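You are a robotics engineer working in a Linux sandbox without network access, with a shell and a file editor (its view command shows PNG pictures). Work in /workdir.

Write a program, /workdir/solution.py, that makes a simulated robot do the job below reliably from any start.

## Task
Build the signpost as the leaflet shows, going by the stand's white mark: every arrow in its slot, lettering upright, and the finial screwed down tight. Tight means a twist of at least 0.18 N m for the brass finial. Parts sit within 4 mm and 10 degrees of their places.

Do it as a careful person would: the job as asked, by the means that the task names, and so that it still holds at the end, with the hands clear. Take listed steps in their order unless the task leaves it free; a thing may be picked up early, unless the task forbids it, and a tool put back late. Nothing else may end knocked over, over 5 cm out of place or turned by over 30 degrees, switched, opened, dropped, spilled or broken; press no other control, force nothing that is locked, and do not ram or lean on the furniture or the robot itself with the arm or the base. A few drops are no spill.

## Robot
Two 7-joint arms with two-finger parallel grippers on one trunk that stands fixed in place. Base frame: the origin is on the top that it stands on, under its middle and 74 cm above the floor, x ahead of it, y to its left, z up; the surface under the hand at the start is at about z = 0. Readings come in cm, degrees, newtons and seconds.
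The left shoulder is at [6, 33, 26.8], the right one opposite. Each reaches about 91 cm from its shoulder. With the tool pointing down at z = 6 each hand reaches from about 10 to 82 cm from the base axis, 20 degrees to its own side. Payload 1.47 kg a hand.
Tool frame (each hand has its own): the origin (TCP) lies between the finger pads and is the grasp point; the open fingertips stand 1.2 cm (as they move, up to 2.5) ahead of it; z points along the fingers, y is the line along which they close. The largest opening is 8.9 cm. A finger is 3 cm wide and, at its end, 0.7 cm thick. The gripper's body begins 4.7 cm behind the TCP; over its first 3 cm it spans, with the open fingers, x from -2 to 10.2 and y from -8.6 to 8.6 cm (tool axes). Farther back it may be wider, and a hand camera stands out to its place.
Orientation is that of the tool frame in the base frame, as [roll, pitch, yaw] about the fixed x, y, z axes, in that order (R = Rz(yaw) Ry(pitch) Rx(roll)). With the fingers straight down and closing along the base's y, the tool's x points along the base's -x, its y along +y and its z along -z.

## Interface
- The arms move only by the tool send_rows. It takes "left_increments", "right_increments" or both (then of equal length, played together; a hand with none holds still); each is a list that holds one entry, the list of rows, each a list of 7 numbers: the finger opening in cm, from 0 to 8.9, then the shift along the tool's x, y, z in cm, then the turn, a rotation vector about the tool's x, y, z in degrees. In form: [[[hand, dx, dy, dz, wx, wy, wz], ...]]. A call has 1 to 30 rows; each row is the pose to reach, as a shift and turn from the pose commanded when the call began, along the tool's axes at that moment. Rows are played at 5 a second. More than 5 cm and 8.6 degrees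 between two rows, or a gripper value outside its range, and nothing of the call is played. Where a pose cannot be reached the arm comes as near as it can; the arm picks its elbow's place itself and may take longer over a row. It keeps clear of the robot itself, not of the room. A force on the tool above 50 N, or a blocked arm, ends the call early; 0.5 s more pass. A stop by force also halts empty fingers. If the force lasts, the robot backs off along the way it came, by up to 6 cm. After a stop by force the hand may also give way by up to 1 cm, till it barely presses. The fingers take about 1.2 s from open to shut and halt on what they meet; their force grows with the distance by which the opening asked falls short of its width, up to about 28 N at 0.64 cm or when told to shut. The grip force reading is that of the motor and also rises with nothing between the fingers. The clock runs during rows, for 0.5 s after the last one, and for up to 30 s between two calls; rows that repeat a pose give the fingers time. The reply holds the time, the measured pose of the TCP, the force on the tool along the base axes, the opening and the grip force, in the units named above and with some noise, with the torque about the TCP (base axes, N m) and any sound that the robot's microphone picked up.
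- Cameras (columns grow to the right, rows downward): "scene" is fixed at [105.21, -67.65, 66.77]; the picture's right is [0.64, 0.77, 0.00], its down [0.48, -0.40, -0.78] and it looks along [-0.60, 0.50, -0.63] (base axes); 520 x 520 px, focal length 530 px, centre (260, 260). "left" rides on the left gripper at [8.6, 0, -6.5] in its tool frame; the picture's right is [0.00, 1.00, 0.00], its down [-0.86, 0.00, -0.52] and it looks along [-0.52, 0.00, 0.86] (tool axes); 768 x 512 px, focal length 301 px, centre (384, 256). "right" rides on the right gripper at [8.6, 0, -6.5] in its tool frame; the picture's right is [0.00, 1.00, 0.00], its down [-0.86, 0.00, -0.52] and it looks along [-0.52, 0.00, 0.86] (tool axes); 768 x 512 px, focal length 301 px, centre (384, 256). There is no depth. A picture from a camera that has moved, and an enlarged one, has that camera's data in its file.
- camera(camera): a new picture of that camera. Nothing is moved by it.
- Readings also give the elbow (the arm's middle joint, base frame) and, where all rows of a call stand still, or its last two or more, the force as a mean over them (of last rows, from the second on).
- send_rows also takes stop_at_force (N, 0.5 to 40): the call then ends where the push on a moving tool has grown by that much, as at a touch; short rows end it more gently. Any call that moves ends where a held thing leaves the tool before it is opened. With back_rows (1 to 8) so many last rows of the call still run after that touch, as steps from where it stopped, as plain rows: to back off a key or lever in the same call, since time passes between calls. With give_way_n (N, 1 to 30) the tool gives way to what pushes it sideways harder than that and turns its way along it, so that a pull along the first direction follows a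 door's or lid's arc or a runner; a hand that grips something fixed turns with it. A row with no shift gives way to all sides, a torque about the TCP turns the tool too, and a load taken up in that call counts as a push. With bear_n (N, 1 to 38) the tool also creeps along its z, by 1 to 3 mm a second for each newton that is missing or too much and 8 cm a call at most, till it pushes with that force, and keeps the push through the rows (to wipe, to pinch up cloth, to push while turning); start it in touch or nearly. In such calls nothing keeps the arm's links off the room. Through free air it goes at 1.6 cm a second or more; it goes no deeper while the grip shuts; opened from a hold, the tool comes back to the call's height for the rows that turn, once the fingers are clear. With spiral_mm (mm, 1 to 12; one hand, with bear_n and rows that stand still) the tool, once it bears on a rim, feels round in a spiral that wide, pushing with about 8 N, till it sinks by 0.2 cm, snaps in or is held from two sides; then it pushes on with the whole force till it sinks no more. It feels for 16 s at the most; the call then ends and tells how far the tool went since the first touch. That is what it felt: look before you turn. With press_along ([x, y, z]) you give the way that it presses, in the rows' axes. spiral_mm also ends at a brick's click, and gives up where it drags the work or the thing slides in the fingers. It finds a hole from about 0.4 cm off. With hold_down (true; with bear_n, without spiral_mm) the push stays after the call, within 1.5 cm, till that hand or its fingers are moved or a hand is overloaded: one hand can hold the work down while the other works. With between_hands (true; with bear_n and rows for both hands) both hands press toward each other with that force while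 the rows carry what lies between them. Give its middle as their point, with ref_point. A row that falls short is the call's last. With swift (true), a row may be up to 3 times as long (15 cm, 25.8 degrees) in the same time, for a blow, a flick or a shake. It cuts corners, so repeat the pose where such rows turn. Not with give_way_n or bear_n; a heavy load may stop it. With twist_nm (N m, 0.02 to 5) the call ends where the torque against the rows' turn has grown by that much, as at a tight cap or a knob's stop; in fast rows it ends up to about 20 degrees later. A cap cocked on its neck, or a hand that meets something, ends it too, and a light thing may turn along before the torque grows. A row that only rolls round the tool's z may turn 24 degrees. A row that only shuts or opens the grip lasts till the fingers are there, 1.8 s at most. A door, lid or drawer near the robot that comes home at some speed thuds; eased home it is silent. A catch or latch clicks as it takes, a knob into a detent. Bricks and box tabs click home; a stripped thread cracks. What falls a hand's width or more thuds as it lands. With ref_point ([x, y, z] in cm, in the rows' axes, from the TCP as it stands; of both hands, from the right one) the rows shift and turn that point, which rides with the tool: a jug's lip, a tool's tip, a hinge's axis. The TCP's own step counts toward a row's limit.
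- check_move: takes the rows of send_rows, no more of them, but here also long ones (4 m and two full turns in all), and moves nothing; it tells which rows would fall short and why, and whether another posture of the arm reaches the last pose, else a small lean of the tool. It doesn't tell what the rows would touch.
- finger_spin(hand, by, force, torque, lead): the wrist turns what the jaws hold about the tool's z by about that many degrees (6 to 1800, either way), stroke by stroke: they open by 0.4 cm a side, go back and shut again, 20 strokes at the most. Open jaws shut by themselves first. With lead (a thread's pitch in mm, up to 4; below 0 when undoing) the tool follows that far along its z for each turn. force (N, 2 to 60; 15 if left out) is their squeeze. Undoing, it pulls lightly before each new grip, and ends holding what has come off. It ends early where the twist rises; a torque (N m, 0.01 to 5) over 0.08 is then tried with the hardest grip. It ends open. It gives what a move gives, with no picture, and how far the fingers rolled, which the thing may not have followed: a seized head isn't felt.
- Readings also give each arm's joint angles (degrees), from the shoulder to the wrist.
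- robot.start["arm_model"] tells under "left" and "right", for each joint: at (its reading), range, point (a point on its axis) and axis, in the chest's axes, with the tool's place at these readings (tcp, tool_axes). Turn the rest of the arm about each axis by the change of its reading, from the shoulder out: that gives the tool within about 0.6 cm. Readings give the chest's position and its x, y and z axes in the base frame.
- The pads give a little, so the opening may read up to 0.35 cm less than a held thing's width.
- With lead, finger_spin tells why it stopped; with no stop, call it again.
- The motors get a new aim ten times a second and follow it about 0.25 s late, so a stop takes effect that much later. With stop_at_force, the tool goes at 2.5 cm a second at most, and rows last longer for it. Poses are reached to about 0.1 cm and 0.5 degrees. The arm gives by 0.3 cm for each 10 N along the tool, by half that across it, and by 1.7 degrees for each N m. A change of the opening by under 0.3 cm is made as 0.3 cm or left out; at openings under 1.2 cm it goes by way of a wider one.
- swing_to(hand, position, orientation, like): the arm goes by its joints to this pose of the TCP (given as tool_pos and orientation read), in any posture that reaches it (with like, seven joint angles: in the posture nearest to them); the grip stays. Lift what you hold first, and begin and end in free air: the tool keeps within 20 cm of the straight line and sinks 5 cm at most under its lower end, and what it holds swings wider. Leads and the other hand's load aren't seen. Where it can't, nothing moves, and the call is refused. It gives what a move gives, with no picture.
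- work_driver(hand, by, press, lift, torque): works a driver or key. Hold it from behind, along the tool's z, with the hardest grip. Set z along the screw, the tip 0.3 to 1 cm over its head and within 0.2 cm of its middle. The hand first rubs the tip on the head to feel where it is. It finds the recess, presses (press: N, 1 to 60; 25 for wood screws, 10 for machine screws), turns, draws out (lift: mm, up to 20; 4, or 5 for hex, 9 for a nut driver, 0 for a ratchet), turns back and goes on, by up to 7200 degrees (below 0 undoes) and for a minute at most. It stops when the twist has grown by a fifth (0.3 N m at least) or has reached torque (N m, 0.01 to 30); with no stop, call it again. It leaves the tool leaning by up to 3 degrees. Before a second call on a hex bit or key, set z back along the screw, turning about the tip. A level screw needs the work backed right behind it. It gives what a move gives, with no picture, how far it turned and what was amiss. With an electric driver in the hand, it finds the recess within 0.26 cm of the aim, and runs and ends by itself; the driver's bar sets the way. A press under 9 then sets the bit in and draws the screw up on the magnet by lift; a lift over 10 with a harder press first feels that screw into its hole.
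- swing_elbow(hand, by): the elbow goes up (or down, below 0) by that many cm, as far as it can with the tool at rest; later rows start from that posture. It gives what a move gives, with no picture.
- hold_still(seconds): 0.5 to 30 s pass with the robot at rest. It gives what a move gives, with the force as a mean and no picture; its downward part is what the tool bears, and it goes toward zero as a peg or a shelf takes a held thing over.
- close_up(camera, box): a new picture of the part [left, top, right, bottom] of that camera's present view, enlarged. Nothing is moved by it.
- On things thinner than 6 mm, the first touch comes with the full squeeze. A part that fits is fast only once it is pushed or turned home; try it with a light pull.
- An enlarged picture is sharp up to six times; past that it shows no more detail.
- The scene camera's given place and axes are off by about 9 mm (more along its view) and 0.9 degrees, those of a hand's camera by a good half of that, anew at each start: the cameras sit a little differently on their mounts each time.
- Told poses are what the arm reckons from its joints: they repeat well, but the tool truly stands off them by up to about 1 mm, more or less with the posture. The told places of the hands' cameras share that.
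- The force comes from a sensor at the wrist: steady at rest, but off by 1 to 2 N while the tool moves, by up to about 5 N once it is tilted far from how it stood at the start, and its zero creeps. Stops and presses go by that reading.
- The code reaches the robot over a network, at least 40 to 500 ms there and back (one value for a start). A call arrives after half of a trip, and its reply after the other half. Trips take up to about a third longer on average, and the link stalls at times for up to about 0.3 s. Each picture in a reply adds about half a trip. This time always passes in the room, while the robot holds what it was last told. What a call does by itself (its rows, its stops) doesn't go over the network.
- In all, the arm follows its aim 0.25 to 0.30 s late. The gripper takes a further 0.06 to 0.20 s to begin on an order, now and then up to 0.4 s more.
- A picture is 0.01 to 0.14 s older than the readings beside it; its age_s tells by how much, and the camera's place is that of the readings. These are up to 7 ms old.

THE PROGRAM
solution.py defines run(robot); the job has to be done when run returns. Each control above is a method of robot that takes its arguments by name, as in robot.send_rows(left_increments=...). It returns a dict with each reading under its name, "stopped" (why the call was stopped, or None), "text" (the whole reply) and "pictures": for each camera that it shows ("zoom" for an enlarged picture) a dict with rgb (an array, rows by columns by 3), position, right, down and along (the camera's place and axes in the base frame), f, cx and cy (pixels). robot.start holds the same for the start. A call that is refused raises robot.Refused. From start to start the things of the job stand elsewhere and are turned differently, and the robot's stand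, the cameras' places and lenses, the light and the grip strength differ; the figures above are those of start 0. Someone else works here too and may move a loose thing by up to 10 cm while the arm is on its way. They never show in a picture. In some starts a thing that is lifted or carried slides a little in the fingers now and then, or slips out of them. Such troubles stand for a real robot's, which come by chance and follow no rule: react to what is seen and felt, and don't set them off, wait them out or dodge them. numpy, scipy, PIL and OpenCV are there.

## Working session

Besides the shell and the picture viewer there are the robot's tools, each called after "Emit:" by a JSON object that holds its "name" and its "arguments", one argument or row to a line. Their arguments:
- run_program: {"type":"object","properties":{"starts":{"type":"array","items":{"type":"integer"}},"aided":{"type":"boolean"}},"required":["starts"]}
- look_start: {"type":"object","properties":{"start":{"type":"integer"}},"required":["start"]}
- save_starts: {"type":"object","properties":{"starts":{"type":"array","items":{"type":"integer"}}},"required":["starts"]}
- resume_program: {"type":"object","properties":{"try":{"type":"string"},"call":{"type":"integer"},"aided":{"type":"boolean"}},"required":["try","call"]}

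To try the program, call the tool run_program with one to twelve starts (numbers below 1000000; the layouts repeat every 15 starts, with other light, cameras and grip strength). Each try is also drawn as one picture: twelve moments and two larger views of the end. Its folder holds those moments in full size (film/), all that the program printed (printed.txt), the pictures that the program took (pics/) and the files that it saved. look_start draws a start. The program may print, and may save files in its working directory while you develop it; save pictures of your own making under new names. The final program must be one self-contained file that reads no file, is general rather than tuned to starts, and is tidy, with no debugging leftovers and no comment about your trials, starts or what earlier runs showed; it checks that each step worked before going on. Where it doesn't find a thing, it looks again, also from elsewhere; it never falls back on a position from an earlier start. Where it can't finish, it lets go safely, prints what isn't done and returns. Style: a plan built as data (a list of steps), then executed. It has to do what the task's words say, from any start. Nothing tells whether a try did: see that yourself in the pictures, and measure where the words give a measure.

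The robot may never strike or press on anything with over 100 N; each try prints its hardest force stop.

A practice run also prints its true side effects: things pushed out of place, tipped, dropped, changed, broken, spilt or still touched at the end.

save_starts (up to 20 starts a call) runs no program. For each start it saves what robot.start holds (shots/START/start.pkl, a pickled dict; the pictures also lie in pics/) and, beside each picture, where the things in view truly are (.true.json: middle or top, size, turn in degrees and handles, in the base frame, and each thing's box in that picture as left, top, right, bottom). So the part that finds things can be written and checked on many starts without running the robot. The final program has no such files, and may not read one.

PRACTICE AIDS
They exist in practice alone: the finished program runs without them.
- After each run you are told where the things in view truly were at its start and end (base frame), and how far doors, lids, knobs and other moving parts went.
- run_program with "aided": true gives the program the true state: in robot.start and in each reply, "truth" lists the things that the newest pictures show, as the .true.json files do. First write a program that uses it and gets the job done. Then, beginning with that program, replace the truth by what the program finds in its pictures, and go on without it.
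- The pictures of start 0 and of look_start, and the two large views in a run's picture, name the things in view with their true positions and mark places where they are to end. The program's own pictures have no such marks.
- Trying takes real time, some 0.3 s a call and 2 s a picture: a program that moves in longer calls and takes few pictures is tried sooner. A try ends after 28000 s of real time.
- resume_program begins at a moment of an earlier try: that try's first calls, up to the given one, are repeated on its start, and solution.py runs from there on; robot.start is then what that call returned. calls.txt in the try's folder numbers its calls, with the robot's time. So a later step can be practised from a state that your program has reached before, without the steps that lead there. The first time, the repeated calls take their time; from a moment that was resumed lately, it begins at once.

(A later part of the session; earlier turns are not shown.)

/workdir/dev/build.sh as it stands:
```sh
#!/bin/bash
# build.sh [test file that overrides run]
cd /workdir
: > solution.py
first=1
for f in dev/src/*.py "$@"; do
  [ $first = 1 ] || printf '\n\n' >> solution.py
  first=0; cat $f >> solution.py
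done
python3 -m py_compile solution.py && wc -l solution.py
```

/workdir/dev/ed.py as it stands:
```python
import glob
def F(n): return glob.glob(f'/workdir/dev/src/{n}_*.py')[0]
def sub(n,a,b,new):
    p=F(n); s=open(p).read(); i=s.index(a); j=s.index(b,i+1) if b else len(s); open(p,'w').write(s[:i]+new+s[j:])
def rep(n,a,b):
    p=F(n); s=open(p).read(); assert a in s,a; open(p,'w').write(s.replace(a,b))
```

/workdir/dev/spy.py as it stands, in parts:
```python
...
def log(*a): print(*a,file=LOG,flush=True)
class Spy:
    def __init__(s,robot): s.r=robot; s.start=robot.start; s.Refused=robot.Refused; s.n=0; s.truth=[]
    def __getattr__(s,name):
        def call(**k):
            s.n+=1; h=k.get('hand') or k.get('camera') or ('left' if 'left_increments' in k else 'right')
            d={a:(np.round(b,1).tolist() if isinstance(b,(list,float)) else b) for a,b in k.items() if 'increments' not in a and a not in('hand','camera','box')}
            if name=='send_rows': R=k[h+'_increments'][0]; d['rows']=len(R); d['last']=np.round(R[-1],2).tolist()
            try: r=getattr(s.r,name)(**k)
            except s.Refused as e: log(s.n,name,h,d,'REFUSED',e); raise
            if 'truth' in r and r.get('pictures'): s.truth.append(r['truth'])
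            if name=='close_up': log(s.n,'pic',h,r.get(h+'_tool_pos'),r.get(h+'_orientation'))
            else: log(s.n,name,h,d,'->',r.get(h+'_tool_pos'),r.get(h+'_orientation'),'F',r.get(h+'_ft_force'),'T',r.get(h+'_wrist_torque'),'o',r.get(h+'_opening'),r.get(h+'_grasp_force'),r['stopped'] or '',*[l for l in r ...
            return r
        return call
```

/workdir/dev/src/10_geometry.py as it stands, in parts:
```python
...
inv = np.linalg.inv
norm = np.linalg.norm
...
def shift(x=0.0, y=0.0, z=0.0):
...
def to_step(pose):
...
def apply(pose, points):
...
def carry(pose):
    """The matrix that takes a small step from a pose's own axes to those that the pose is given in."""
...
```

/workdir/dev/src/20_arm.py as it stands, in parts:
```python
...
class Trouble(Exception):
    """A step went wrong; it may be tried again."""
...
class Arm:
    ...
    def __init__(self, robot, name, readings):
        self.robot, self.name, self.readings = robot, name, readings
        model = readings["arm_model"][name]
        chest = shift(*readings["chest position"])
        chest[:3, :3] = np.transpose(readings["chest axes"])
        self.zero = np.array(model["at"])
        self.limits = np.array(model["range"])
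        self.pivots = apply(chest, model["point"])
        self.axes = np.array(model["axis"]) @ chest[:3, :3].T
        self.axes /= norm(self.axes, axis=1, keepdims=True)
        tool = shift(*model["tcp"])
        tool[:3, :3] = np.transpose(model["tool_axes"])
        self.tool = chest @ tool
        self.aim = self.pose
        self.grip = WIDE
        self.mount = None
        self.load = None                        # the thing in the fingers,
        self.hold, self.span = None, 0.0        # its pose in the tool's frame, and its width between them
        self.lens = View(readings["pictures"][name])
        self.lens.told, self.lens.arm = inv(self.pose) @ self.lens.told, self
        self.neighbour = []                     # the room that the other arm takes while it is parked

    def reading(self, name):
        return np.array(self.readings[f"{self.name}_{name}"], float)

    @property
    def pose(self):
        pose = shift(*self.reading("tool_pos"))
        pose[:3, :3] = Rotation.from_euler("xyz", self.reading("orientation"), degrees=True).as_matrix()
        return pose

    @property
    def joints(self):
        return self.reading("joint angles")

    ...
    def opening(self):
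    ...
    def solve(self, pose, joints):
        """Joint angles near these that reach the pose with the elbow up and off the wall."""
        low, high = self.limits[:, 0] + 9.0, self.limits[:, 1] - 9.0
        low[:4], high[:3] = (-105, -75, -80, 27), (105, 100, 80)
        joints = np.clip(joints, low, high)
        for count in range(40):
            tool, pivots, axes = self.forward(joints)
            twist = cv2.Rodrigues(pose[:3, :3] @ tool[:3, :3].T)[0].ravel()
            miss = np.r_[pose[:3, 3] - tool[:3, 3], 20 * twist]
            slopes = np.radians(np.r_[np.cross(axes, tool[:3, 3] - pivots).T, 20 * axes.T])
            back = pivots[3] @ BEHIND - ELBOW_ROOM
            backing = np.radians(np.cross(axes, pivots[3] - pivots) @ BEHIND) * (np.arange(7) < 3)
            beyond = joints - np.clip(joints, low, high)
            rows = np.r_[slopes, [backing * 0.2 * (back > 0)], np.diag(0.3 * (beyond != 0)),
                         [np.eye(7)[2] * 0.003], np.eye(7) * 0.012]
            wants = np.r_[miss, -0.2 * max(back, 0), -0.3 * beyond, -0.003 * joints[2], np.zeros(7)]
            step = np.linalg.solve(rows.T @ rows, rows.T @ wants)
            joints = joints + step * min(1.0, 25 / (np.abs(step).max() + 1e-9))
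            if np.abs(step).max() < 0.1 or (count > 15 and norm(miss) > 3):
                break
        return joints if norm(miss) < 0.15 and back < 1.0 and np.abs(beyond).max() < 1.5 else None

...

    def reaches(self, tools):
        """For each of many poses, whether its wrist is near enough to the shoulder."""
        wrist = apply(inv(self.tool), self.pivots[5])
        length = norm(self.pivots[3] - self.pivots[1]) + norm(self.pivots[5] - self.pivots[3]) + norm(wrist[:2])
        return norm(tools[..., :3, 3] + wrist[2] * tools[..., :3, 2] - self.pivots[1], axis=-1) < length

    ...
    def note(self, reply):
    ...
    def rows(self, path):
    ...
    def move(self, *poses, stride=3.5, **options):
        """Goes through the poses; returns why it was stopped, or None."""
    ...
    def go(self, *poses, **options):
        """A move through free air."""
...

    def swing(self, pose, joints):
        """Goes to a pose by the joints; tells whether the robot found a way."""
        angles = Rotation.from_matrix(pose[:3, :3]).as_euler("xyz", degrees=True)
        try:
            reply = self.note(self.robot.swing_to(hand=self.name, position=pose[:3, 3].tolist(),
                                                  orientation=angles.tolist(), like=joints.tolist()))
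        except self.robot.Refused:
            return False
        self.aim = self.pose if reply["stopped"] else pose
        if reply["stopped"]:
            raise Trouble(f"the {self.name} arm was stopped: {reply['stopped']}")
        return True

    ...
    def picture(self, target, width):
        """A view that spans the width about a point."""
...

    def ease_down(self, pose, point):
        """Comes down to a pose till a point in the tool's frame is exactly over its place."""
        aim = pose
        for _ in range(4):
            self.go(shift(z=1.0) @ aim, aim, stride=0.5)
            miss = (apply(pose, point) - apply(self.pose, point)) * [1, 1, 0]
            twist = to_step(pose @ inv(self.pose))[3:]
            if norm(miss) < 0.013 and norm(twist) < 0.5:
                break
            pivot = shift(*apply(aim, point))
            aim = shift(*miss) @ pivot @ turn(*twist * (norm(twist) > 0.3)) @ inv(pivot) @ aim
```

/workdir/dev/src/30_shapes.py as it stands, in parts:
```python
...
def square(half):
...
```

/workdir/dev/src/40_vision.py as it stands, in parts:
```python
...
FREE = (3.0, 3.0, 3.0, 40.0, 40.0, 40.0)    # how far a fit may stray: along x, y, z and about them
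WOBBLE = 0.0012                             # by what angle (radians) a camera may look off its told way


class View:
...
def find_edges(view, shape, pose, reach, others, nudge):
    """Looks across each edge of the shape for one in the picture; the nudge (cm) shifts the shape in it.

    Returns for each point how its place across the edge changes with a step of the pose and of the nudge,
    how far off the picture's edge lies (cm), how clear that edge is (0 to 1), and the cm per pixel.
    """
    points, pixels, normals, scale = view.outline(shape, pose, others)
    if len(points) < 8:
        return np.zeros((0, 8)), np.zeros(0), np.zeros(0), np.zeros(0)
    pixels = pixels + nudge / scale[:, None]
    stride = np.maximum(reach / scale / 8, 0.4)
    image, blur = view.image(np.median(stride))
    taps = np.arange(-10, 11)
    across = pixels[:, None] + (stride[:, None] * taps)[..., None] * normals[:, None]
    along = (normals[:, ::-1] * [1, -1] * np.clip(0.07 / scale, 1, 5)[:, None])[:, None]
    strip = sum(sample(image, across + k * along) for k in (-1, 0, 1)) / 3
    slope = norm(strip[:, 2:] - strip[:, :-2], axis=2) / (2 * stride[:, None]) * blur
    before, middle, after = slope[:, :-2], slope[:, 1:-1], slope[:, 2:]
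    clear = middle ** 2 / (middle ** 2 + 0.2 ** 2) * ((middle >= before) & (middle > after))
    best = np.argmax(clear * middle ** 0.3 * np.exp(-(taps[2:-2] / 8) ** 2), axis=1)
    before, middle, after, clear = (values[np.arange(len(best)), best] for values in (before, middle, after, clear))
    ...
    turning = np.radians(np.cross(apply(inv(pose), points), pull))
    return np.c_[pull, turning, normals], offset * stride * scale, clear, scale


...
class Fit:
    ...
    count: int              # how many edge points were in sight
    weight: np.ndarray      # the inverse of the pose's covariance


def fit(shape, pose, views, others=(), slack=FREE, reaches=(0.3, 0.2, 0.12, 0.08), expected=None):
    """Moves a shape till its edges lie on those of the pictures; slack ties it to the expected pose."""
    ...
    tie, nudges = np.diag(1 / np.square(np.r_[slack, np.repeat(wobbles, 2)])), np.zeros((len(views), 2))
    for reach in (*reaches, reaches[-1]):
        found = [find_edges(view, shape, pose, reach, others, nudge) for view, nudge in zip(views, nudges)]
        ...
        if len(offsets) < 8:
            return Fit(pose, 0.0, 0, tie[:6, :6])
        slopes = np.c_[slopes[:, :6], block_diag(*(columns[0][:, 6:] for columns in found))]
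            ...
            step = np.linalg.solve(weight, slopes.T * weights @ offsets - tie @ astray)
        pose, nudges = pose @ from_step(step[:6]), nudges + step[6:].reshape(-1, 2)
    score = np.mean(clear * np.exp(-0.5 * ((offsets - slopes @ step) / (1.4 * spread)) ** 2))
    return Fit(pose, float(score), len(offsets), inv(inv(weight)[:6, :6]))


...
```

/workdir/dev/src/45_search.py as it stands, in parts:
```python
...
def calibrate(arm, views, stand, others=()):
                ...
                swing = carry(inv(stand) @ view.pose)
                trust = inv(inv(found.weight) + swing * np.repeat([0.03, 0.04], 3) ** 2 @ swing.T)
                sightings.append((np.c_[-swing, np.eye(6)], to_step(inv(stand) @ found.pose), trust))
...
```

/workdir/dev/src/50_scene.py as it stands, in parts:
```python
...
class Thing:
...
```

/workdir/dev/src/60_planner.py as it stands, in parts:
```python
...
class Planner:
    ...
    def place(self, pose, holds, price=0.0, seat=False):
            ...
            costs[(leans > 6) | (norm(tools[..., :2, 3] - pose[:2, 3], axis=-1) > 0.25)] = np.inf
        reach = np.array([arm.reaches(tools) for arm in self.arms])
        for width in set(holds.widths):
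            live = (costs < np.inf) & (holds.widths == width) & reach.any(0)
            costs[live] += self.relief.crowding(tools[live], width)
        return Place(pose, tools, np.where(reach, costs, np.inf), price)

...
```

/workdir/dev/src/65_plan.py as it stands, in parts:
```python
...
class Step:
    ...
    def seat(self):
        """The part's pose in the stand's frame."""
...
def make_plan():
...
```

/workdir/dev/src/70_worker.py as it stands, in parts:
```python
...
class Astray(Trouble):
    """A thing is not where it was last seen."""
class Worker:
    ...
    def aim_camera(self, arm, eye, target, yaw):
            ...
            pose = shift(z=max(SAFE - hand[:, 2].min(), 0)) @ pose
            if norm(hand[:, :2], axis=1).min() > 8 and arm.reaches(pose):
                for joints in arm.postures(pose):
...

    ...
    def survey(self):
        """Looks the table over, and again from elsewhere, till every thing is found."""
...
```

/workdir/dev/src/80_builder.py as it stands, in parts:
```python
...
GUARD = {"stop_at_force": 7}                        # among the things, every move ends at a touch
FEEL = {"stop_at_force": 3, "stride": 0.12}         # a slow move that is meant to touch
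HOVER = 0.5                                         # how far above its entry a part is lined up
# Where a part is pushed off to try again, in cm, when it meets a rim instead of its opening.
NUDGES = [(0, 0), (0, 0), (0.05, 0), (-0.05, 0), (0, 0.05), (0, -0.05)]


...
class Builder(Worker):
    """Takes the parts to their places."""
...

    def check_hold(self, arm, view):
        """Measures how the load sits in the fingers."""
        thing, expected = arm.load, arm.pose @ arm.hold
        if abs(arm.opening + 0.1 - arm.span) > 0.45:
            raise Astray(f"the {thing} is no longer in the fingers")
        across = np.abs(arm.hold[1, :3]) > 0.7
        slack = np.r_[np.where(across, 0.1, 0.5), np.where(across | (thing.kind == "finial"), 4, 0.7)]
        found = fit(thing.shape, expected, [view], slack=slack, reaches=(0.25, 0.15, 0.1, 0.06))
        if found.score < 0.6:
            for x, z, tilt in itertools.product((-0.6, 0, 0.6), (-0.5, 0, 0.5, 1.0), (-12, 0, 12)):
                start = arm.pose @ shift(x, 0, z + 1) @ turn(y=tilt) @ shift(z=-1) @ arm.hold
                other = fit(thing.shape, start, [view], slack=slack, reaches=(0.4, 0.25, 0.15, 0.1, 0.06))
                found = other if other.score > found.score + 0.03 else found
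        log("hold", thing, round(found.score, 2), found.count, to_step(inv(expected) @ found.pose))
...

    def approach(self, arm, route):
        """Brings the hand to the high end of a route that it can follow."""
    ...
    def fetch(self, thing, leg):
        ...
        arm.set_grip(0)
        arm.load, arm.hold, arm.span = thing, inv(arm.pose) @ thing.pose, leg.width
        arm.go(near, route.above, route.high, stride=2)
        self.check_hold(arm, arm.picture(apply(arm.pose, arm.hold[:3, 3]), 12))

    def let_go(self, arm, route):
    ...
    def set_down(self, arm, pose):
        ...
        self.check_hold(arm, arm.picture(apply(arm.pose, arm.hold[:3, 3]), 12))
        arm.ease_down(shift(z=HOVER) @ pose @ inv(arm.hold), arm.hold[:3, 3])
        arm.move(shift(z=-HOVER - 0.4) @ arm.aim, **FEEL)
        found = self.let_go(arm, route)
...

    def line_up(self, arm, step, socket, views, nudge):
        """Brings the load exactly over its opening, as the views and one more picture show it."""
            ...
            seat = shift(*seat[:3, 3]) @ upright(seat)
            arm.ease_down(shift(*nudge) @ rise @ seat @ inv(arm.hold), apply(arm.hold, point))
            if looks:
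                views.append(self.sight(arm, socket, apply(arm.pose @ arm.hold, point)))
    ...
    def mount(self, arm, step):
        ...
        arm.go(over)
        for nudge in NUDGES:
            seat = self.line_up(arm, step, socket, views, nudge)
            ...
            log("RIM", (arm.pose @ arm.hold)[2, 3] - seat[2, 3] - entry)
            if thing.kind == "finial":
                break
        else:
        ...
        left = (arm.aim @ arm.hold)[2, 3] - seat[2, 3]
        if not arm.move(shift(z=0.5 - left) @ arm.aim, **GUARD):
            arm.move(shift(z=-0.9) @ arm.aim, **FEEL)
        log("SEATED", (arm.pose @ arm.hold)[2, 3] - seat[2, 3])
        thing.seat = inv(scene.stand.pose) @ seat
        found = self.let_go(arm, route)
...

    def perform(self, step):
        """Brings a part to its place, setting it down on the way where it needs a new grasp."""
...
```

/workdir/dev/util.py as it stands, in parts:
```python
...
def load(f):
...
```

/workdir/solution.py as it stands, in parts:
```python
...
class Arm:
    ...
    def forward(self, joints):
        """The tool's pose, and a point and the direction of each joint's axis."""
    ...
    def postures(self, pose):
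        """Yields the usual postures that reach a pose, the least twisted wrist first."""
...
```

```bash
cd /workdir
python3 - <<'EOF'
import sys; sys.path.insert(0,'dev')
from ed import *
rep(40,'''WOBBLE = 0.0012                             # by what angle (radians) a camera may look off its told way
''','''WOBBLE = 0.0012                             # by what angle (radians) a camera may look off its told way
SWELL = 0.008                               # by what share a thing may look larger or smaller than its shape
''')
rep(40,'''    """Looks across each edge of the shape for one in the picture; the nudge (cm) shifts the shape in it.
''','''    """Looks across each edge of the shape for one in the picture; the nudge shifts (cm) and swells the shape in it.
''')
rep(40,'''        return np.zeros((0, 8)), np.zeros(0), np.zeros(0), np.zeros(0)
    pixels = pixels + nudge / scale[:, None]
''','''        return np.zeros((0, 9)), np.zeros(0), np.zeros(0), np.zeros(0)
    spokes = pixels - pixels.mean(0)
    pixels = pixels + nudge[:2] / scale[:, None] + nudge[2] * spokes
''')
rep(40,'''    return np.c_[pull, turning, normals], offset''','''    return np.c_[pull, turning, normals, (spokes * normals).sum(1) * scale], offset''')
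rep(40,'''    weight: np.ndarray      # the inverse of the pose's covariance''','''    doubt: np.ndarray       # the pose's covariance, in its own axes''')
sub(40,'def fit(','    for reach in (*reaches','''def fit(shape, pose, views, others=(), slack=FREE, reaches=(0.3, 0.2, 0.12, 0.08)):
    """Moves a shape till its edges lie on those of the pictures; slack (deviations or a covariance) holds it back."""
    expected, doubt = pose, np.diag(np.square(slack)) if np.ndim(slack) == 1 else slack
    wobbles = [[WOBBLE * norm(view.pose[:3, 3] - pose[:3, 3])] * 2 + [SWELL] for view in views]
    tie, nudges = inv(block_diag(doubt, np.diag(np.square(wobbles).ravel()))), np.zeros((len(views), 3))
''')
rep(40,'return Fit(pose, 0.0, 0, tie[:6, :6])','return Fit(pose, 0.0, 0, doubt)')
rep(40,'step[6:].reshape(-1, 2)','step[6:].reshape(-1, 3)')
rep(40,'inv(inv(weight)[:6, :6]))','inv(weight)[:6, :6])')
rep(45,'inv(inv(found.weight) + swing','inv(found.doubt + swing')
sub(20,'    def ease_down(',None,'''    def feel_down(self, force, radius):
        """Bears down, and feels round in a spiral where the load meets a rim."""
        self.note(self.robot.send_rows(**self.rows([self.aim] * 2), bear_n=force, spiral_mm=radius,
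                                       press_along=(-self.aim[2, :3]).tolist()))
        self.aim = self.pose
''')
rep(20,'''        self.hold, self.span = None, 0.0        # its pose in the tool's frame, and its width between them
''','''        self.hold, self.span = None, 0.0        # its pose in the tool's frame, and its width between them
        self.taken = None                       # that pose, and its covariance, when the thing was taken
''')
sub(80,'    def check_hold(','    def approach(','''    def check_hold(self, arm, view):
        """Measures how the load sits in the fingers."""
        thing, (hold, doubt) = arm.load, arm.taken
        if abs(arm.opening + 0.1 - arm.span) > 0.45:
            raise Astray(f"the {thing} is no longer in the fingers")
        found = fit(thing.shape, arm.pose @ hold, [view], slack=doubt, reaches=(0.2, 0.12, 0.08, 0.06))
        loose = fit(thing.shape, arm.pose @ hold, [view], slack=doubt + in_hand(hold, SLIDING),
                    reaches=(0.4, 0.25, 0.15, 0.1, 0.06))
        log("hold", thing, round(found.score, 2), found.count, to_step(inv(arm.pose) @ found.pose @ inv(hold)),
            "loose", round(loose.score, 2), to_step(inv(arm.pose) @ loose.pose @ inv(hold)))
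        arm.hold = inv(arm.pose) @ found.pose

''')
rep(80,'''# Where a part is pushed off to try again, in cm, when it meets a rim instead of its opening.
NUDGES = [(0, 0), (0, 0), (0.05, 0), (-0.05, 0), (0, 0.05), (0, -0.05)]
''','''# How far a part may move in the tool's frame as the fingers shut on it, and when it slides between them.
SHUTTING = (0.01, 0.08, 0.01, 0.4, 0.1, 0.4)
SLIDING = (0.4, 0.01, 0.4, 0.1, 6.0, 0.1)


def in_hand(hold, deviations):
    """The covariance of a held thing's pose in its own axes, from deviations in the tool's axes."""
    return carry(inv(hold)) * np.square(deviations) @ carry(inv(hold)).T
''')
rep(80,'''arm.load, arm.hold, arm.span = thing, inv(arm.pose) @ thing.pose, leg.width
''','''arm.load, arm.hold, arm.span = thing, inv(arm.pose) @ thing.pose, leg.width
        arm.taken = arm.hold, found.doubt + in_hand(arm.hold, SHUTTING)
        log("doubt", np.sqrt(np.diag(found.doubt)), "opening", arm.opening, leg.width)
''')
rep(80,'''        arm.ease_down(shift(z=HOVER) @ pose @ inv(arm.hold), arm.hold[:3, 3])
''','''        arm.go(shift(z=HOVER) @ pose @ inv(arm.hold), **GUARD)
''')
rep(80,'def line_up(self, arm, step, socket, views, nudge):','def line_up(self, arm, step, socket, views):')
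rep(80,'''            arm.ease_down(shift(*nudge) @ rise @ seat @ inv(arm.hold), apply(arm.hold, point))
''','''            arm.go(shift(z=0.5 * looks) @ rise @ seat @ inv(arm.hold), stride=0.5, **GUARD)
''')
sub(80,'        for nudge in NUDGES:','        if thing.kind == "finial":\n            return self.screw','''        seat = self.line_up(arm, step, socket, views)
        if arm.move(shift(z=-HOVER - 0.5) @ arm.aim, **FEEL) and thing.kind != "finial":
            log("RIM", (arm.pose @ arm.hold)[2, 3] - seat[2, 3] - entry, to_step(inv(seat) @ arm.pose @ arm.hold))
            arm.feel_down(5, 2.5)
            log("FELT", to_step(inv(seat) @ arm.pose @ arm.hold))
            if (arm.pose @ arm.hold)[2, 3] - seat[2, 3] > entry - 0.6:
                raise Trouble(f"the {thing} won't go in")
''')
rep(80,'''        if not arm.move(shift(z=0.5 - left) @ arm.aim, **GUARD):
            arm.move(shift(z=-0.9) @ arm.aim, **FEEL)
        log("SEATED", (arm.pose @ arm.hold)[2, 3] - seat[2, 3])
''','''        if left > 0.5 and not arm.move(shift(z=0.5 - left) @ arm.aim, **GUARD):
            arm.move(shift(z=-0.9) @ arm.aim, **FEEL)
        log("SEATED", to_step(inv(seat) @ arm.pose @ arm.hold), arm.reading("ft_force"))
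''')
rep(80,'''    def perform(''','''    def screw(self, arm, route):
        log("AT", arm.pose @ arm.hold[:, 3], arm.reading("ft_force"))
        for _ in range(3):
            log(arm.note(arm.robot.finger_spin(hand=arm.name, by=1800, force=15, torque=0.25, lead=1.0))["text"][-500:])
            arm.picture(arm.pose[:3, 3], 12)
        raise Trouble("end")

    def perform(''')
EOF
cat > dev/t_build.py <<'EOF'
import traceback,os
def dump(w,name,robot):
    pickle.dump(dict(things=[vars(t) for t in w.scene.things],mounts=[a.mount for a in w.arms],n=robot.n,grips=[a.grip for a in w.arms]),open(name+'.pkl','wb'))
    log('#### saved',name,'after call',robot.n)
def restore(w,path):
    d=pickle.load(open(path,'rb')); w.scene.things=[Thing(**t) for t in d['things']]; w.right.robot.n=d['n']
    for a,m in zip(w.arms,d['mounts']): a.mount=m
    for a,m in zip(w.arms,d.get('grips',())): a.grip=m
def run(robot):
    robot=Spy(robot); first=0; res=open('/workdir/dev/resume.txt').read().split()
    if 'arm_model' not in robot.start or robot.start['clock']>1:
        R=dict(pickle.load(open(f"/workdir/shots/{int(res[0].split('start')[1])%15}/start.pkl",'rb'))); w=Builder(Spy.__new__(Spy).init(robot,R)); w.right.readings.update({k:v for k,v in robot.start.items() if k not in('pictures','arm_model')})
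        for a in w.arms: a.aim=a.pose; a.robot=robot
        first=int(res[1]); restore(w,f'/workdir/runs/{res[0]}/s{first}.pkl')
    else: w=Builder(robot); res=None
    try:
        if not res:
            for a in w.arms: a.go(shift(z=max(40-a.aim[2,3],0))@a.aim)
            w.survey(); dump(w,'s0',robot)
        for k,step in list(enumerate(make_plan()))[first:]:
            w.perform(step); dump(w,f's{k+1}',robot)
    except Exception: log(traceback.format_exc()); print(traceback.format_exc()[-400:])
EOF
python3 - <<'EOF'
s=open('/workdir/dev/spy.py').read()
s=s.replace("    def __getattr__","    def init(s,robot,start): s.__init__(robot); s.start=start; return s\n    def __getattr__")
open('/workdir/dev/spy.py','w').write(s)
EOF
echo "015_start1 0" > dev/resume.txt; dev/build.sh dev/spy.py dev/t_build.py
```

```text
1907 solution.py
```

Emit:
{"name": "resume_program", "arguments": {
  "try": "015_start1",
  "call": 52
}}

```text
start 1: the program ran to its end; ended at 231 s after 44 calls; force stops 0; side effects: post block3 is still touched; picture: runs/018_start1/film.png
truly, at the start (base frame, cm): signpost stand middle [46.3, -11.4, 11.6], turned 16.0 degrees; post collar middle [62.2, -21.2, 3.7], turned 135.0 degrees; slotted block middle [55.9, -27.6, 3.4], turned 139.0 degrees; slotted block middle [38.3, 7.9, 3.4], turned -118.0 degrees; slotted block middle [49.5, -33.9, 3.4], turned 132.0 degrees; slotted block middle [29.7, -2.7, 3.4], turned -103.0 degrees; arrow sign middle [28.4, 9.1, 3.0], turned -52.0 degrees; arrow sign middle [68.1, -32.3, 3.0], turned 135.0 degrees; arrow sign middle [18.4, 3.5, 3.0], turned 126.0 degrees; arrow sign middle [60.7, -39.6, 3.0], turned 135.0 degrees; arrow sign middle [31.2, 15.4, 3.0],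 turned -61.0 degrees; arrow sign middle [72.4, -27.1, 3.0], turned -114.0 degrees; arrow sign middle [55.6, -45.1, 3.0], turned 10.0 degrees; arrow sign middle [23.9, 7.1, 3.0], turned 126.0 degrees; arrow sign middle [66.4, -36.4, 3.0], turned -44.0 degrees; brass finial middle [12.7, 0.7, 3.4], turned 135.0 degrees
truly, at the end (base frame, cm): signpost stand middle [46.3, -11.4, 11.6], turned 16.0 degrees; post collar middle [46.4, -11.5, 5.4], turned -74.0 degrees; slotted block middle [55.9, -27.6, 3.4], turned 139.0 degrees; slotted block middle [38.3, 7.9, 3.4], turned -118.0 degrees; slotted block middle [49.5, -33.9, 3.4], turned 132.0 degrees; slotted block middle [29.7, -2.8, 30.2], turned -103.0 degrees; arrow sign middle [28.4, 9.1, 3.0], turned -52.0 degrees; arrow sign middle [68.1, -32.3, 3.0], turned 135.0 degrees; arrow sign middle [18.4, 3.5, 3.0], turned 126.0 degrees; arrow sign middle [60.7, -39.6, 3.0], turned 135.0 degrees; arrow sign middle [31.2, 15.4, 3.0], turned -61.0 degrees; arrow sign middle [72.4, -27.1, 3.0], turned -114.0 degrees; arrow sign middle [55.6, -45.1, 3.0], turned 10.0 degrees; arrow sign middle [23.9, 7.1, 3.0], turned 126.0 degrees; arrow sign middle [66.4, -36.4, 3.0], turned -44.0 degrees; brass finial middle [12.7, 0.7, 3.4], turned 135.0 degrees
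mp(w,f's{k+1}',robot)
    ~~~~~~~~~^^^^^^
  File "solution.py", line 1860, in perform
    self.mount(leg.arm, step)
    ~~~~~~~~~~^^^^^^^^^^^^^^^
  File "solution.py", line 1807, in mount
    self.approach(arm, route)
    ~~~~~~~~~~~~~^^^^^^^^^^^^
  File "solution.py", line 1699, in approach
    raise Trouble(f"the {arm.name} arm can't get there")
<run_path>.Trouble: the right arm can't get there
```

```bash
cd /workdir && cat > dev/lg.sh <<'EOF'
#!/bin/bash
# lg.sh run [n]: builder's log lines, then the last n call lines (short)
grep -v '^[0-9]' /workdir/runs/$1/log.txt | grep -v '^  ' | sed 's/  */ /g; s/\[ /[/g; s/ \]/]/g; s/-0\. /0 /g; s/0\. /0 /g' | cut -c1-170 | tail -n ${3:-200}
[ -n "$2" ] && grep '^[0-9]' /workdir/runs/$1/log.txt | tail -n $2 | sed "s/'position': //; s/'orientation': //; s/'like': //; s/'last': //; s/'stop_at_force'/saf/; s/'rows': /r/; s/, /,/g" | cut -c1-330
exit 0
EOF
chmod +x dev/lg.sh; dev/lg.sh 018_start1 4
```

```text
==== collar at 5.4 cm 2.0156141645069354
stand 0.0 0 [0.77 -0.22 0 0 0 0.]
sight collar 0.93 96 [-0.02 0.03 0 0.09 0.04 0.46]
doubt [0.02 0.06 0.04 0.11 0.11 0.23] opening 3.0 3.0
hold collar 0.88 37 [-0.01 -0.06 -0.02 -0.1 -0.01 0.06] loose 0.92 [0.03 -0.07 -0.04 -0.13 -3.52 0.06]
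stand 0.87 114 [0.01 0.02 0.01 0.01 -0.01 -0.79]
hold collar 0.99 18 [0 -0.04 -0.1 -0.01 -0.02 0.05] loose 0.99 [-0.04 -0.04 -0.08 -0.02 0.24 0.06]
hold collar 0.94 27 [0 -0.1 -0.1 -0.21 -0.01 0.1] loose 0.96 [-0.14 -0.09 0 -0.07 2.3 0.06]
socket 0.85 484 [0 0.01 0.02 -0.02 -0.01 -0.14]
hold collar 0.94 28 [0 -0.04 -0.07 0.05 -0.01 -0.02] loose 0.97 [0.1 -0.04 -0.14 0.08 -3.64 -0.03]
socket 0.85 606 [0.01 0.01 0 -0.03 0 0.05]
RIM -0.28949434431108045 [-0.01 0.02 17.11 0.05 -0.24 -0.02]
FELT [-0.02 0.02 9.15 -0.05 -0.24 -0.02]
SEATED [-0.03 0.02 0 0.05 -0.24 -0.12] [-0.6 0.3 0.5]
left collar 0.84 86 [0 0.03 -0.05 0.57 0.19 0.16]
#### saved s1 after call 83
==== block at 9.1 cm 1.3996398076488543
stand 0.0 0 [0.77 -0.22 0 0 0 0.]
sight block 0.9 187 [0.01 0.07 0.02 0.01 0 -0.07]
doubt [0.02 0.05 0.04 0.1 0.11 0.12] opening 5.0 5.0
hold block 0.9 76 [0 -0.01 -0.05 0 -0.01 0.08] loose 0.89 [0.01 -0.01 -0.06 0.02 -0.01 0.1]
Traceback (most recent call last):
<run_path>.Trouble: the right arm can't get there

93 send_rows right {r15,[0.0,-18.89,0.01,-18.98,-0.05,0.01,-0.05]} -> [29.53,-3.59,32.04] [179.9,45.0,-103.0] F [-0.3,-0.2,-0.9] T [0.07,-0.03,-0.03] o 5.0 21.5 
94 pic right None None
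95 swing_to right {[46.1,-10.6,32.0],[179.8,44.9,106.5],[48.7,10.6,0.2,95.5,-37.3,99.5,-55.3]} REFUSED it found no way there; nothing moved
96 swing_to right {[42.4,-19.7,43.8],[-176.4,1.7,84.8],[20.0,-10.0,0.0,92.0,0.0,102.0,-64.8]} REFUSED it found no way there; nothing moved
```

```bash
cd /workdir && grep 'swing_to' runs/018_start1/log.txt | tail -n 4 | cut -c1-200; python3 - <<'EOF'
import sys,pickle; sys.path.insert(0,'/workdir')
import os; os.chdir('/tmp')
from solution import *
class R: pass
r=R(); r.start=pickle.load(open('/workdir/shots/1/start.pkl','rb')); w=Builder(r); a=w.right
print(a.limits.tolist())
P=shift(29.53,-3.59,32.04); P[:3,:3]=Rotation.from_euler('xyz',[179.9,45.0,-103.0],degrees=True).as_matrix()
for j in a.postures(P):
    print(j)
    for e in ([48.7,10.6,0.2,95.5,-37.3,99.5,-55.3],[20.0,-10.0,0.0,92.0,0.0,102.0,-64.8]):
        print(np.array([a.forward(b)[0][:3,3] for b in np.linspace(j,e,6)]).round(0).tolist())
EOF
```

```text
64 swing_to right {'position': [47.7, -11.0, 32.3], 'orientation': [-179.8, 37.4, 16.4], 'like': [24.2, 37.5, 0.4, 49.5, 6.4, 129.9, 10.7]} -> [47.69, -11.01, 32.31] [-179.7, 37.4, 16.5] F [0.0, -0.2,
85 swing_to right {'position': [29.5, -3.6, 32.0], 'orientation': [180.0, 45.0, -103.0], 'like': [18.4, -20.4, 3.6, 132.8, -129.3, -50.3, -82.6]} -> [29.49, -3.61, 31.98] [179.9, 45.0, -103.0] F [-0.3
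95 swing_to right {'position': [46.1, -10.6, 32.0], 'orientation': [179.8, 44.9, 106.5], 'like': [48.7, 10.6, 0.2, 95.5, -37.3, 99.5, -55.3]} REFUSED it found no way there; nothing moved
96 swing_to right {'position': [42.4, -19.7, 43.8], 'orientation': [-176.4, 1.7, 84.8], 'like': [20.0, -10.0, 0.0, 92.0, 0.0, 102.0, -64.8]} REFUSED it found no way there; nothing moved
[[-175.0, 175.0], [-116.0, 118.0], [-175.0, 175.0], [-3.0, 181.0], [-175.0, 175.0], [-95.0, 178.0], [-175.0, 175.0]]
[ -9.91 -59.62  32.52 151.9   72.48  73.31  98.56]
[[30.0, -4.0, 32.0], [26.0, -4.0, 33.0], [27.0, -6.0, 33.0], [32.0, -9.0, 32.0], [39.0, -11.0, 31.0], [46.0, -11.0, 32.0]]
[[30.0, -4.0, 32.0], [28.0, -3.0, 36.0], [29.0, -5.0, 40.0], [32.0, -9.0, 42.0], [37.0, -14.0, 43.0], [42.0, -20.0, 44.0]]
```

```bash
cd /workdir && python3 - <<'EOF'
import sys; sys.path.insert(0,'dev')
from ed import *
rep(20,"low[:4], high[:3] = (-105, -75, -80, 27), (105, 100, 80)","low[:6], high[:5] = (-105, -75, -80, 27, -115, 14), (105, 100, 80, 165, 115)")
sub(20,"    def reaches(","    @property\n    def reluctance",'''    def strain(self, tools):
        """What it costs that the arm is folded or stretched at each of many poses; endless if out of reach."""
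        wrist = apply(inv(self.tool), self.pivots[5])
        length = norm(self.pivots[3] - self.pivots[1]) + norm(self.pivots[5] - self.pivots[3]) + norm(wrist[:2])
        stretch = norm(tools[..., :3, 3] + wrist[2] * tools[..., :3, 2] - self.pivots[1], axis=-1) / length
        return np.where(stretch < 1, ((stretch - 0.66) / 0.3) ** 2, np.inf)

''')
rep(20,'''    def swing(self, pose, joints):
        """Goes to a pose by the joints; tells whether the robot found a way."""''','''    def swing(self, pose, joints, splits=2):
        """Goes to a pose by the joints, in parts if need be; tells whether the robot found a way."""''')
rep(20,'''        except self.robot.Refused:
            return False
''','''        except self.robot.Refused:
            half = (self.joints + joints) / 2
            return (splits > 0 and self.swing(self.forward(half)[0], half, splits - 1)
                    and self.swing(pose, joints, splits - 1))
''')
rep(60,'''        reach = np.array([arm.reaches(tools) for arm in self.arms])
''','''        strains = np.array([arm.strain(tools) for arm in self.arms])
''')
rep(60,"(costs < np.inf) & (holds.widths == width) & reach.any(0)","(costs + strains.min(0) < np.inf) & (holds.widths == width)")
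rep(60,"np.where(reach, costs, np.inf)","costs + strains")
rep(70,"arm.reaches(pose)","arm.strain(pose) < np.inf")
EOF
echo "018_start1 1" > dev/resume.txt; dev/build.sh dev/spy.py dev/t_build.py; tail -3 runs/018_start1/calls.txt; grep -n '^83 \|^84 ' runs/018_start1/calls.txt
```

```text
1910 solution.py
92 225.5 s send_rows
93 229.4 s send_rows
94 230.1 s close_up
83:83 198.6 s send_rows
84:84 201.8 s send_rows
```

Emit:
{"name": "resume_program", "arguments": {
  "try": "018_start1",
  "call": 83
}}

```text
start 1: the program ran to its end; ended at 1467 s after 469 calls; force stops 0; side effects: none; picture: runs/019_start1/film.png
truly, at the start (base frame, cm): signpost stand middle [46.3, -11.4, 11.6], turned 16.0 degrees; post collar middle [62.2, -21.2, 3.7], turned 135.0 degrees; slotted block middle [55.9, -27.6, 3.4], turned 139.0 degrees; slotted block middle [38.3, 7.9, 3.4], turned -118.0 degrees; slotted block middle [49.5, -33.9, 3.4], turned 132.0 degrees; slotted block middle [29.7, -2.7, 3.4], turned -103.0 degrees; arrow sign middle [28.4, 9.1, 3.0], turned -52.0 degrees; arrow sign middle [68.1, -32.3, 3.0], turned 135.0 degrees; arrow sign middle [18.4, 3.5, 3.0], turned 126.0 degrees; arrow sign middle [60.7, -39.6, 3.0], turned 135.0 degrees; arrow sign middle [31.2, 15.4, 3.0], turned -61.0 degrees; arrow sign middle [72.4, -27.1, 3.0], turned -114.0 degrees; arrow sign middle [55.6, -45.1, 3.0], turned 10.0 degrees; arrow sign middle [23.9, 7.1, 3.0], turned 126.0 degrees; arrow sign middle [66.4, -36.4, 3.0], turned -44.0 degrees; brass finial middle [12.7, 0.7, 3.4], turned 135.0 degrees
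truly, at the end (base frame, cm): signpost stand middle [46.3, -11.4, 11.6], turned 16.0 degrees; slotted block middle [46.3, -11.5, 12.5], turned -164.0 degrees; slotted block middle [46.3, -11.4, 15.9], turned 14.0 degrees; slotted block middle [46.3, -11.4, 19.3], turned 16.0 degrees; slotted block middle [46.3, -11.4, 9.1], turned 106.0 degrees; arrow sign middle [52.4, -9.7, 9.2], turned 16.0 degrees; arrow sign middle [40.2, -13.2, 9.2], turned -164.0 degrees; arrow sign middle [48.1, -17.5, 9.2], turned -74.0 degrees; arrow sign middle [44.6, -5.4, 12.6], turned 106.0 degrees; arrow sign middle [40.2, -13.2, 12.6], turned -164.0 degrees; arrow sign middle [52.5, -9.9, 16.0], turned 14.0 degrees; arrow sign middle [47.8, -17.6, 16.0], turned -76.0 degrees; arrow sign middle [40.2, -13.2, 19.4], turned -164.0 degrees; arrow sign middle [52.4, -9.7, 19.4], turned 16.0 degrees; post roof middle [46.3, -11.4, 21.7], turned 132.0 degrees; brass finial middle [46.3, -11.4, 24.0], turned -174.0 degrees
lution.py", line 1909, in run
    w.perform(step); dump(w,f's{k+1}',robot)
    ~~~~~~~~~^^^^^^
  File "solution.py", line 1863, in perform
    self.mount(leg.arm, step)
    ~~~~~~~~~~^^^^^^^^^^^^^^^
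  File "solution.py", line 1834, in mount
    return self.screw(arm, route)
           ~~~~~~~~~~^^^^^^^^^^^^
  File "solution.py", line 1848, in screw
    raise Trouble("end")
<run_path>.Trouble: end
```

```bash
cd /workdir && dev/lg.sh 019_start1 | grep -v '^stand\|^doubt\|^####\|^left_\|^right_\|^chest' | awk '/^====/{n++} n<=4 || n>=13 || /^====|RIM|FELT|SEATED/' | cut -c1-200; grep finger_spin runs/019_start1/log.txt | cut -c1-900
```

```text
RIM -0.037000002655741326 [0.03 0.05 9.96 0.17 -0.03 -0.01]
FELT [-0.02 0.11 3.99 -3.63 -0.02 -0.31]
SEATED [-0.04 0.1 -0.21 -3.73 -0.1 -0.46] [0.2 1.4 -0.5]
left block 0.91 168 [0.07 -0.1 0.17 3.76 0.09 0.16]
==== orange arrow at 12.7 cm 1.556489672916641
sight orange arrow 0.89 189 [0.04 -0.01 0.03 -0.06 0.01 0.09]
hold orange arrow 0.81 58 [0 0.06 0.03 -0.08 -0.06 -0.07] loose 0.85 [-0.08 0.06 0.2 -0.12 -0.69 -0.01]
hold orange arrow 0.87 50 [0.04 -0.01 0.03 -0.3 -0.06 -0.11] loose 0.9 [-0.05 -0.02 0.2 -0.28 -0.06 -0.16]
hold orange arrow 0.83 58 [0.05 -0.09 0.04 -0.22 -0.06 0.3] loose 0.87 [-0.06 -0.08 0.26 -0.14 0.49 0.23]
socket 0.79 392 [-0.01 -0.01 0.05 -0.01 -0.01 0.06]
hold orange arrow 0.87 52 [0.03 0 0.01 -0.42 0.01 -0.26] loose 0.87 [0.03 -0.01 0.03 -0.51 0.16 -0.09]
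socket 0.82 479 [0 -0.01 0.01 -0.01 -0.01 -0.01]
RIM -0.15005980637640715 [-0.01 0.08 2.65 -0.26 0.08 0.2]
FELT [0.02 -0.16 -0.21 0.3 0.78 -0.13]
SEATED [0.02 -0.16 -0.21 0.3 0.78 -0.13] [-2.3 -7.7 6.4]
left orange arrow 0.95 71 [0 0.02 -0.02 -0.12 -0.6 -0.43]
==== green arrow at 12.7 cm 1.122482318041815
sight green arrow 0.86 186 [0 0.01 0.02 -0.02 0.02 0.11]
hold green arrow 0.77 62 [-0.03 -0.04 0 -0.08 0.01 0.12] loose 0.78 [-0.13 -0.04 0.19 -0.15 -0.63 0.05]
hold green arrow 0.81 59 [-0.02 -0.09 0.01 -0.32 -0.02 0.43] loose 0.86 [-0.21 -0.1 0.27 -0.36 2.16 0.45]
hold green arrow 0.79 58 [-0.03 -0.09 0.01 -0.27 0 0.52] loose 0.84 [-0.27 -0.1 0.32 -0.37 2.68 0.49]
socket 0.75 399 [0.03 0.04 -0.06 -0.01 -0.01 -0.57]
hold green arrow 0.81 61 [-0.05 -0.07 0 -0.29 0.02 0.67] loose 0.82 [-0.32 -0.07 0.34 -0.31 3.95 0.47]
socket 0.79 481 [0 0 0 -0.01 -0.01 -0.]
RIM -0.10057096927594156 [0.09 -0.01 2.7 0.13 -0.07 0.19]
FELT [0.07 0.06 0.11 -0.06 0.43 -0.33]
SEATED [0.07 0.06 0.11 -0.06 0.43 -0.33] [0.3 0.3 -0.4]
left green arrow 0.94 72 [-0.13 0.05 -0.15 0.57 -0.06 0.66]
==== block at 15.9 cm 1.072848252944611
sight block 0.91 343 [0.02 0 0.01 -0.04 0 -0.01]
hold block 0.9 186 [0.02 -0.07 0 -0.04 -0.07 -0.04] loose 0.9 [0.07 -0.07 -0.03 -0.05 -0.18 -0.04]
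hold block 0.87 175 [0 0.05 -0.01 0.09 -0.07 -0.04] loose 0.88 [0.02 0.05 -0.03 0.1 -0.2 -0.03]
hold block 0.93 130 [0.02 -0.01 0 -0.04 -0.09 -0.04] loose 0.93 [0.06 -0.01 -0.02 -0.03 -0.26 -0.04]
socket 0.81 208 [-0.03 0 -0.04 0 0.05 -2.2]
hold block 0.91 170 [0 0.02 0.01 0.02 -0.06 0.02] loose 0.91 [0 0.02 0.02 0 -0.21 0.03]
socket 0.8 201 [-0.01 0 -0.02 0.01 0.03 -0.21]
SEATED [0.01 -0.03 0.05 0.17 -0.04 0.03] [-0.5 -0.2 -0.1]
left block 0.89 165 [-0.01 -0.01 0.07 -0.37 0.16 -0.03]
==== white arrow at 16.1 cm 1.2796949322791735
sight white arrow 0.92 199 [0.02 0.04 0.02 0.11 -0.02 -0.05]
hold white arrow 0.87 53 [-0.01 0.04 -0.01 -0.15 -0.05 -0.29] loose 0.88 [-0.07 0.04 0.04 -0.18 -0.5 -0.28]
hold white arrow 0.93 64 [-0.01 0.04 0.01 0.02 -0.03 -0.18] loose 0.92 [-0.03 0.03 0.03 0.02 -0.27 -0.12]
hold white arrow 0.84 77 [-0.01 0.17 -0.01 -0.05 0.01 -0.28] loose 0.85 [-0.01 0.17 -0.02 -0.06 -0.04 -0.3]
socket 0.87 425 [0 0 -0.04 0.04 0 0.01]
hold white arrow 0.83 75 [0.01 0.07 0.02 -0.08 -0.05 -0.31] loose 0.71 [-0.11 0.06 0.26 -0.28 4.24 -0.22]
socket 0.87 534 [0.01 0 0 0.04 0 -0.02]
SEATED [0 0.03 -0.06 -0.31 -0.19 0.27] [-0.1 0.1 0.]
left white arrow 0.88 84 [0.11 -0.02 -0.15 -0.16 0.45 -0.02]
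==== purple arrow at 16.1 cm 1.9874861026898463
SEATED [0.04 0 -0.12 -0.09 -0.22 0.06] [-0.2 0.1 0.]
==== block at 19.3 cm 0.190823305031147
SEATED [-0.01 0 -0.01 -0.02 -0.14 -0.07] [-0.1 0.3 -0.5]
==== pink arrow at 19.5 cm 1.2907256855110103
SEATED [0 -0.05 -0.11 -0.05 0 -0.14] [-0.2 0.2 -0.1]
==== black arrow at 19.5 cm 1.8447726010529262
SEATED [0.03 0.06 -0.02 0.03 0.28 0.02] [0.1 0.6 -0.4]
==== roof at 21.7 cm 3.2778593260254856
SEATED [-0.03 0 0.01 0.17 0.09 0.15] [0.2 0.3 -0.2]
==== finial at 24.0 cm 4.26920982445939
==== finial at 24.0 cm 0.03506377606958727
547 finger_spin right {'by': 1800, 'force': 15, 'torque': 0.2, 'lead': 1.0} -> [46.31, -11.41, 26.0] [-179.2, -0.3, -124.2] F [-0.2, -0.1, -1.0] T [0.0, -0.05, -0.02] o 3.92 0.0 
549 finger_spin right {'by': 1800, 'force': 15, 'torque': 0.2, 'lead': 1.0} -> [46.31, -11.41, 25.6] [179.9, -0.6, -124.1] F [0.1, 0.2, -0.8] T [-0.04, -0.02, -0.02] o 3.92 0.1 
551 finger_spin right {'by': 1800, 'force': 15, 'torque': 0.2, 'lead': 1.0} -> [46.35, -11.42, 25.51] [179.2, -0.4, -60.5] F [0.2, -0.2, -1.1] T [0.03, 0.0, -0.02] o 3.92 0.1 it turns too hard, or the strokes slip, at about 0.21 N m
```

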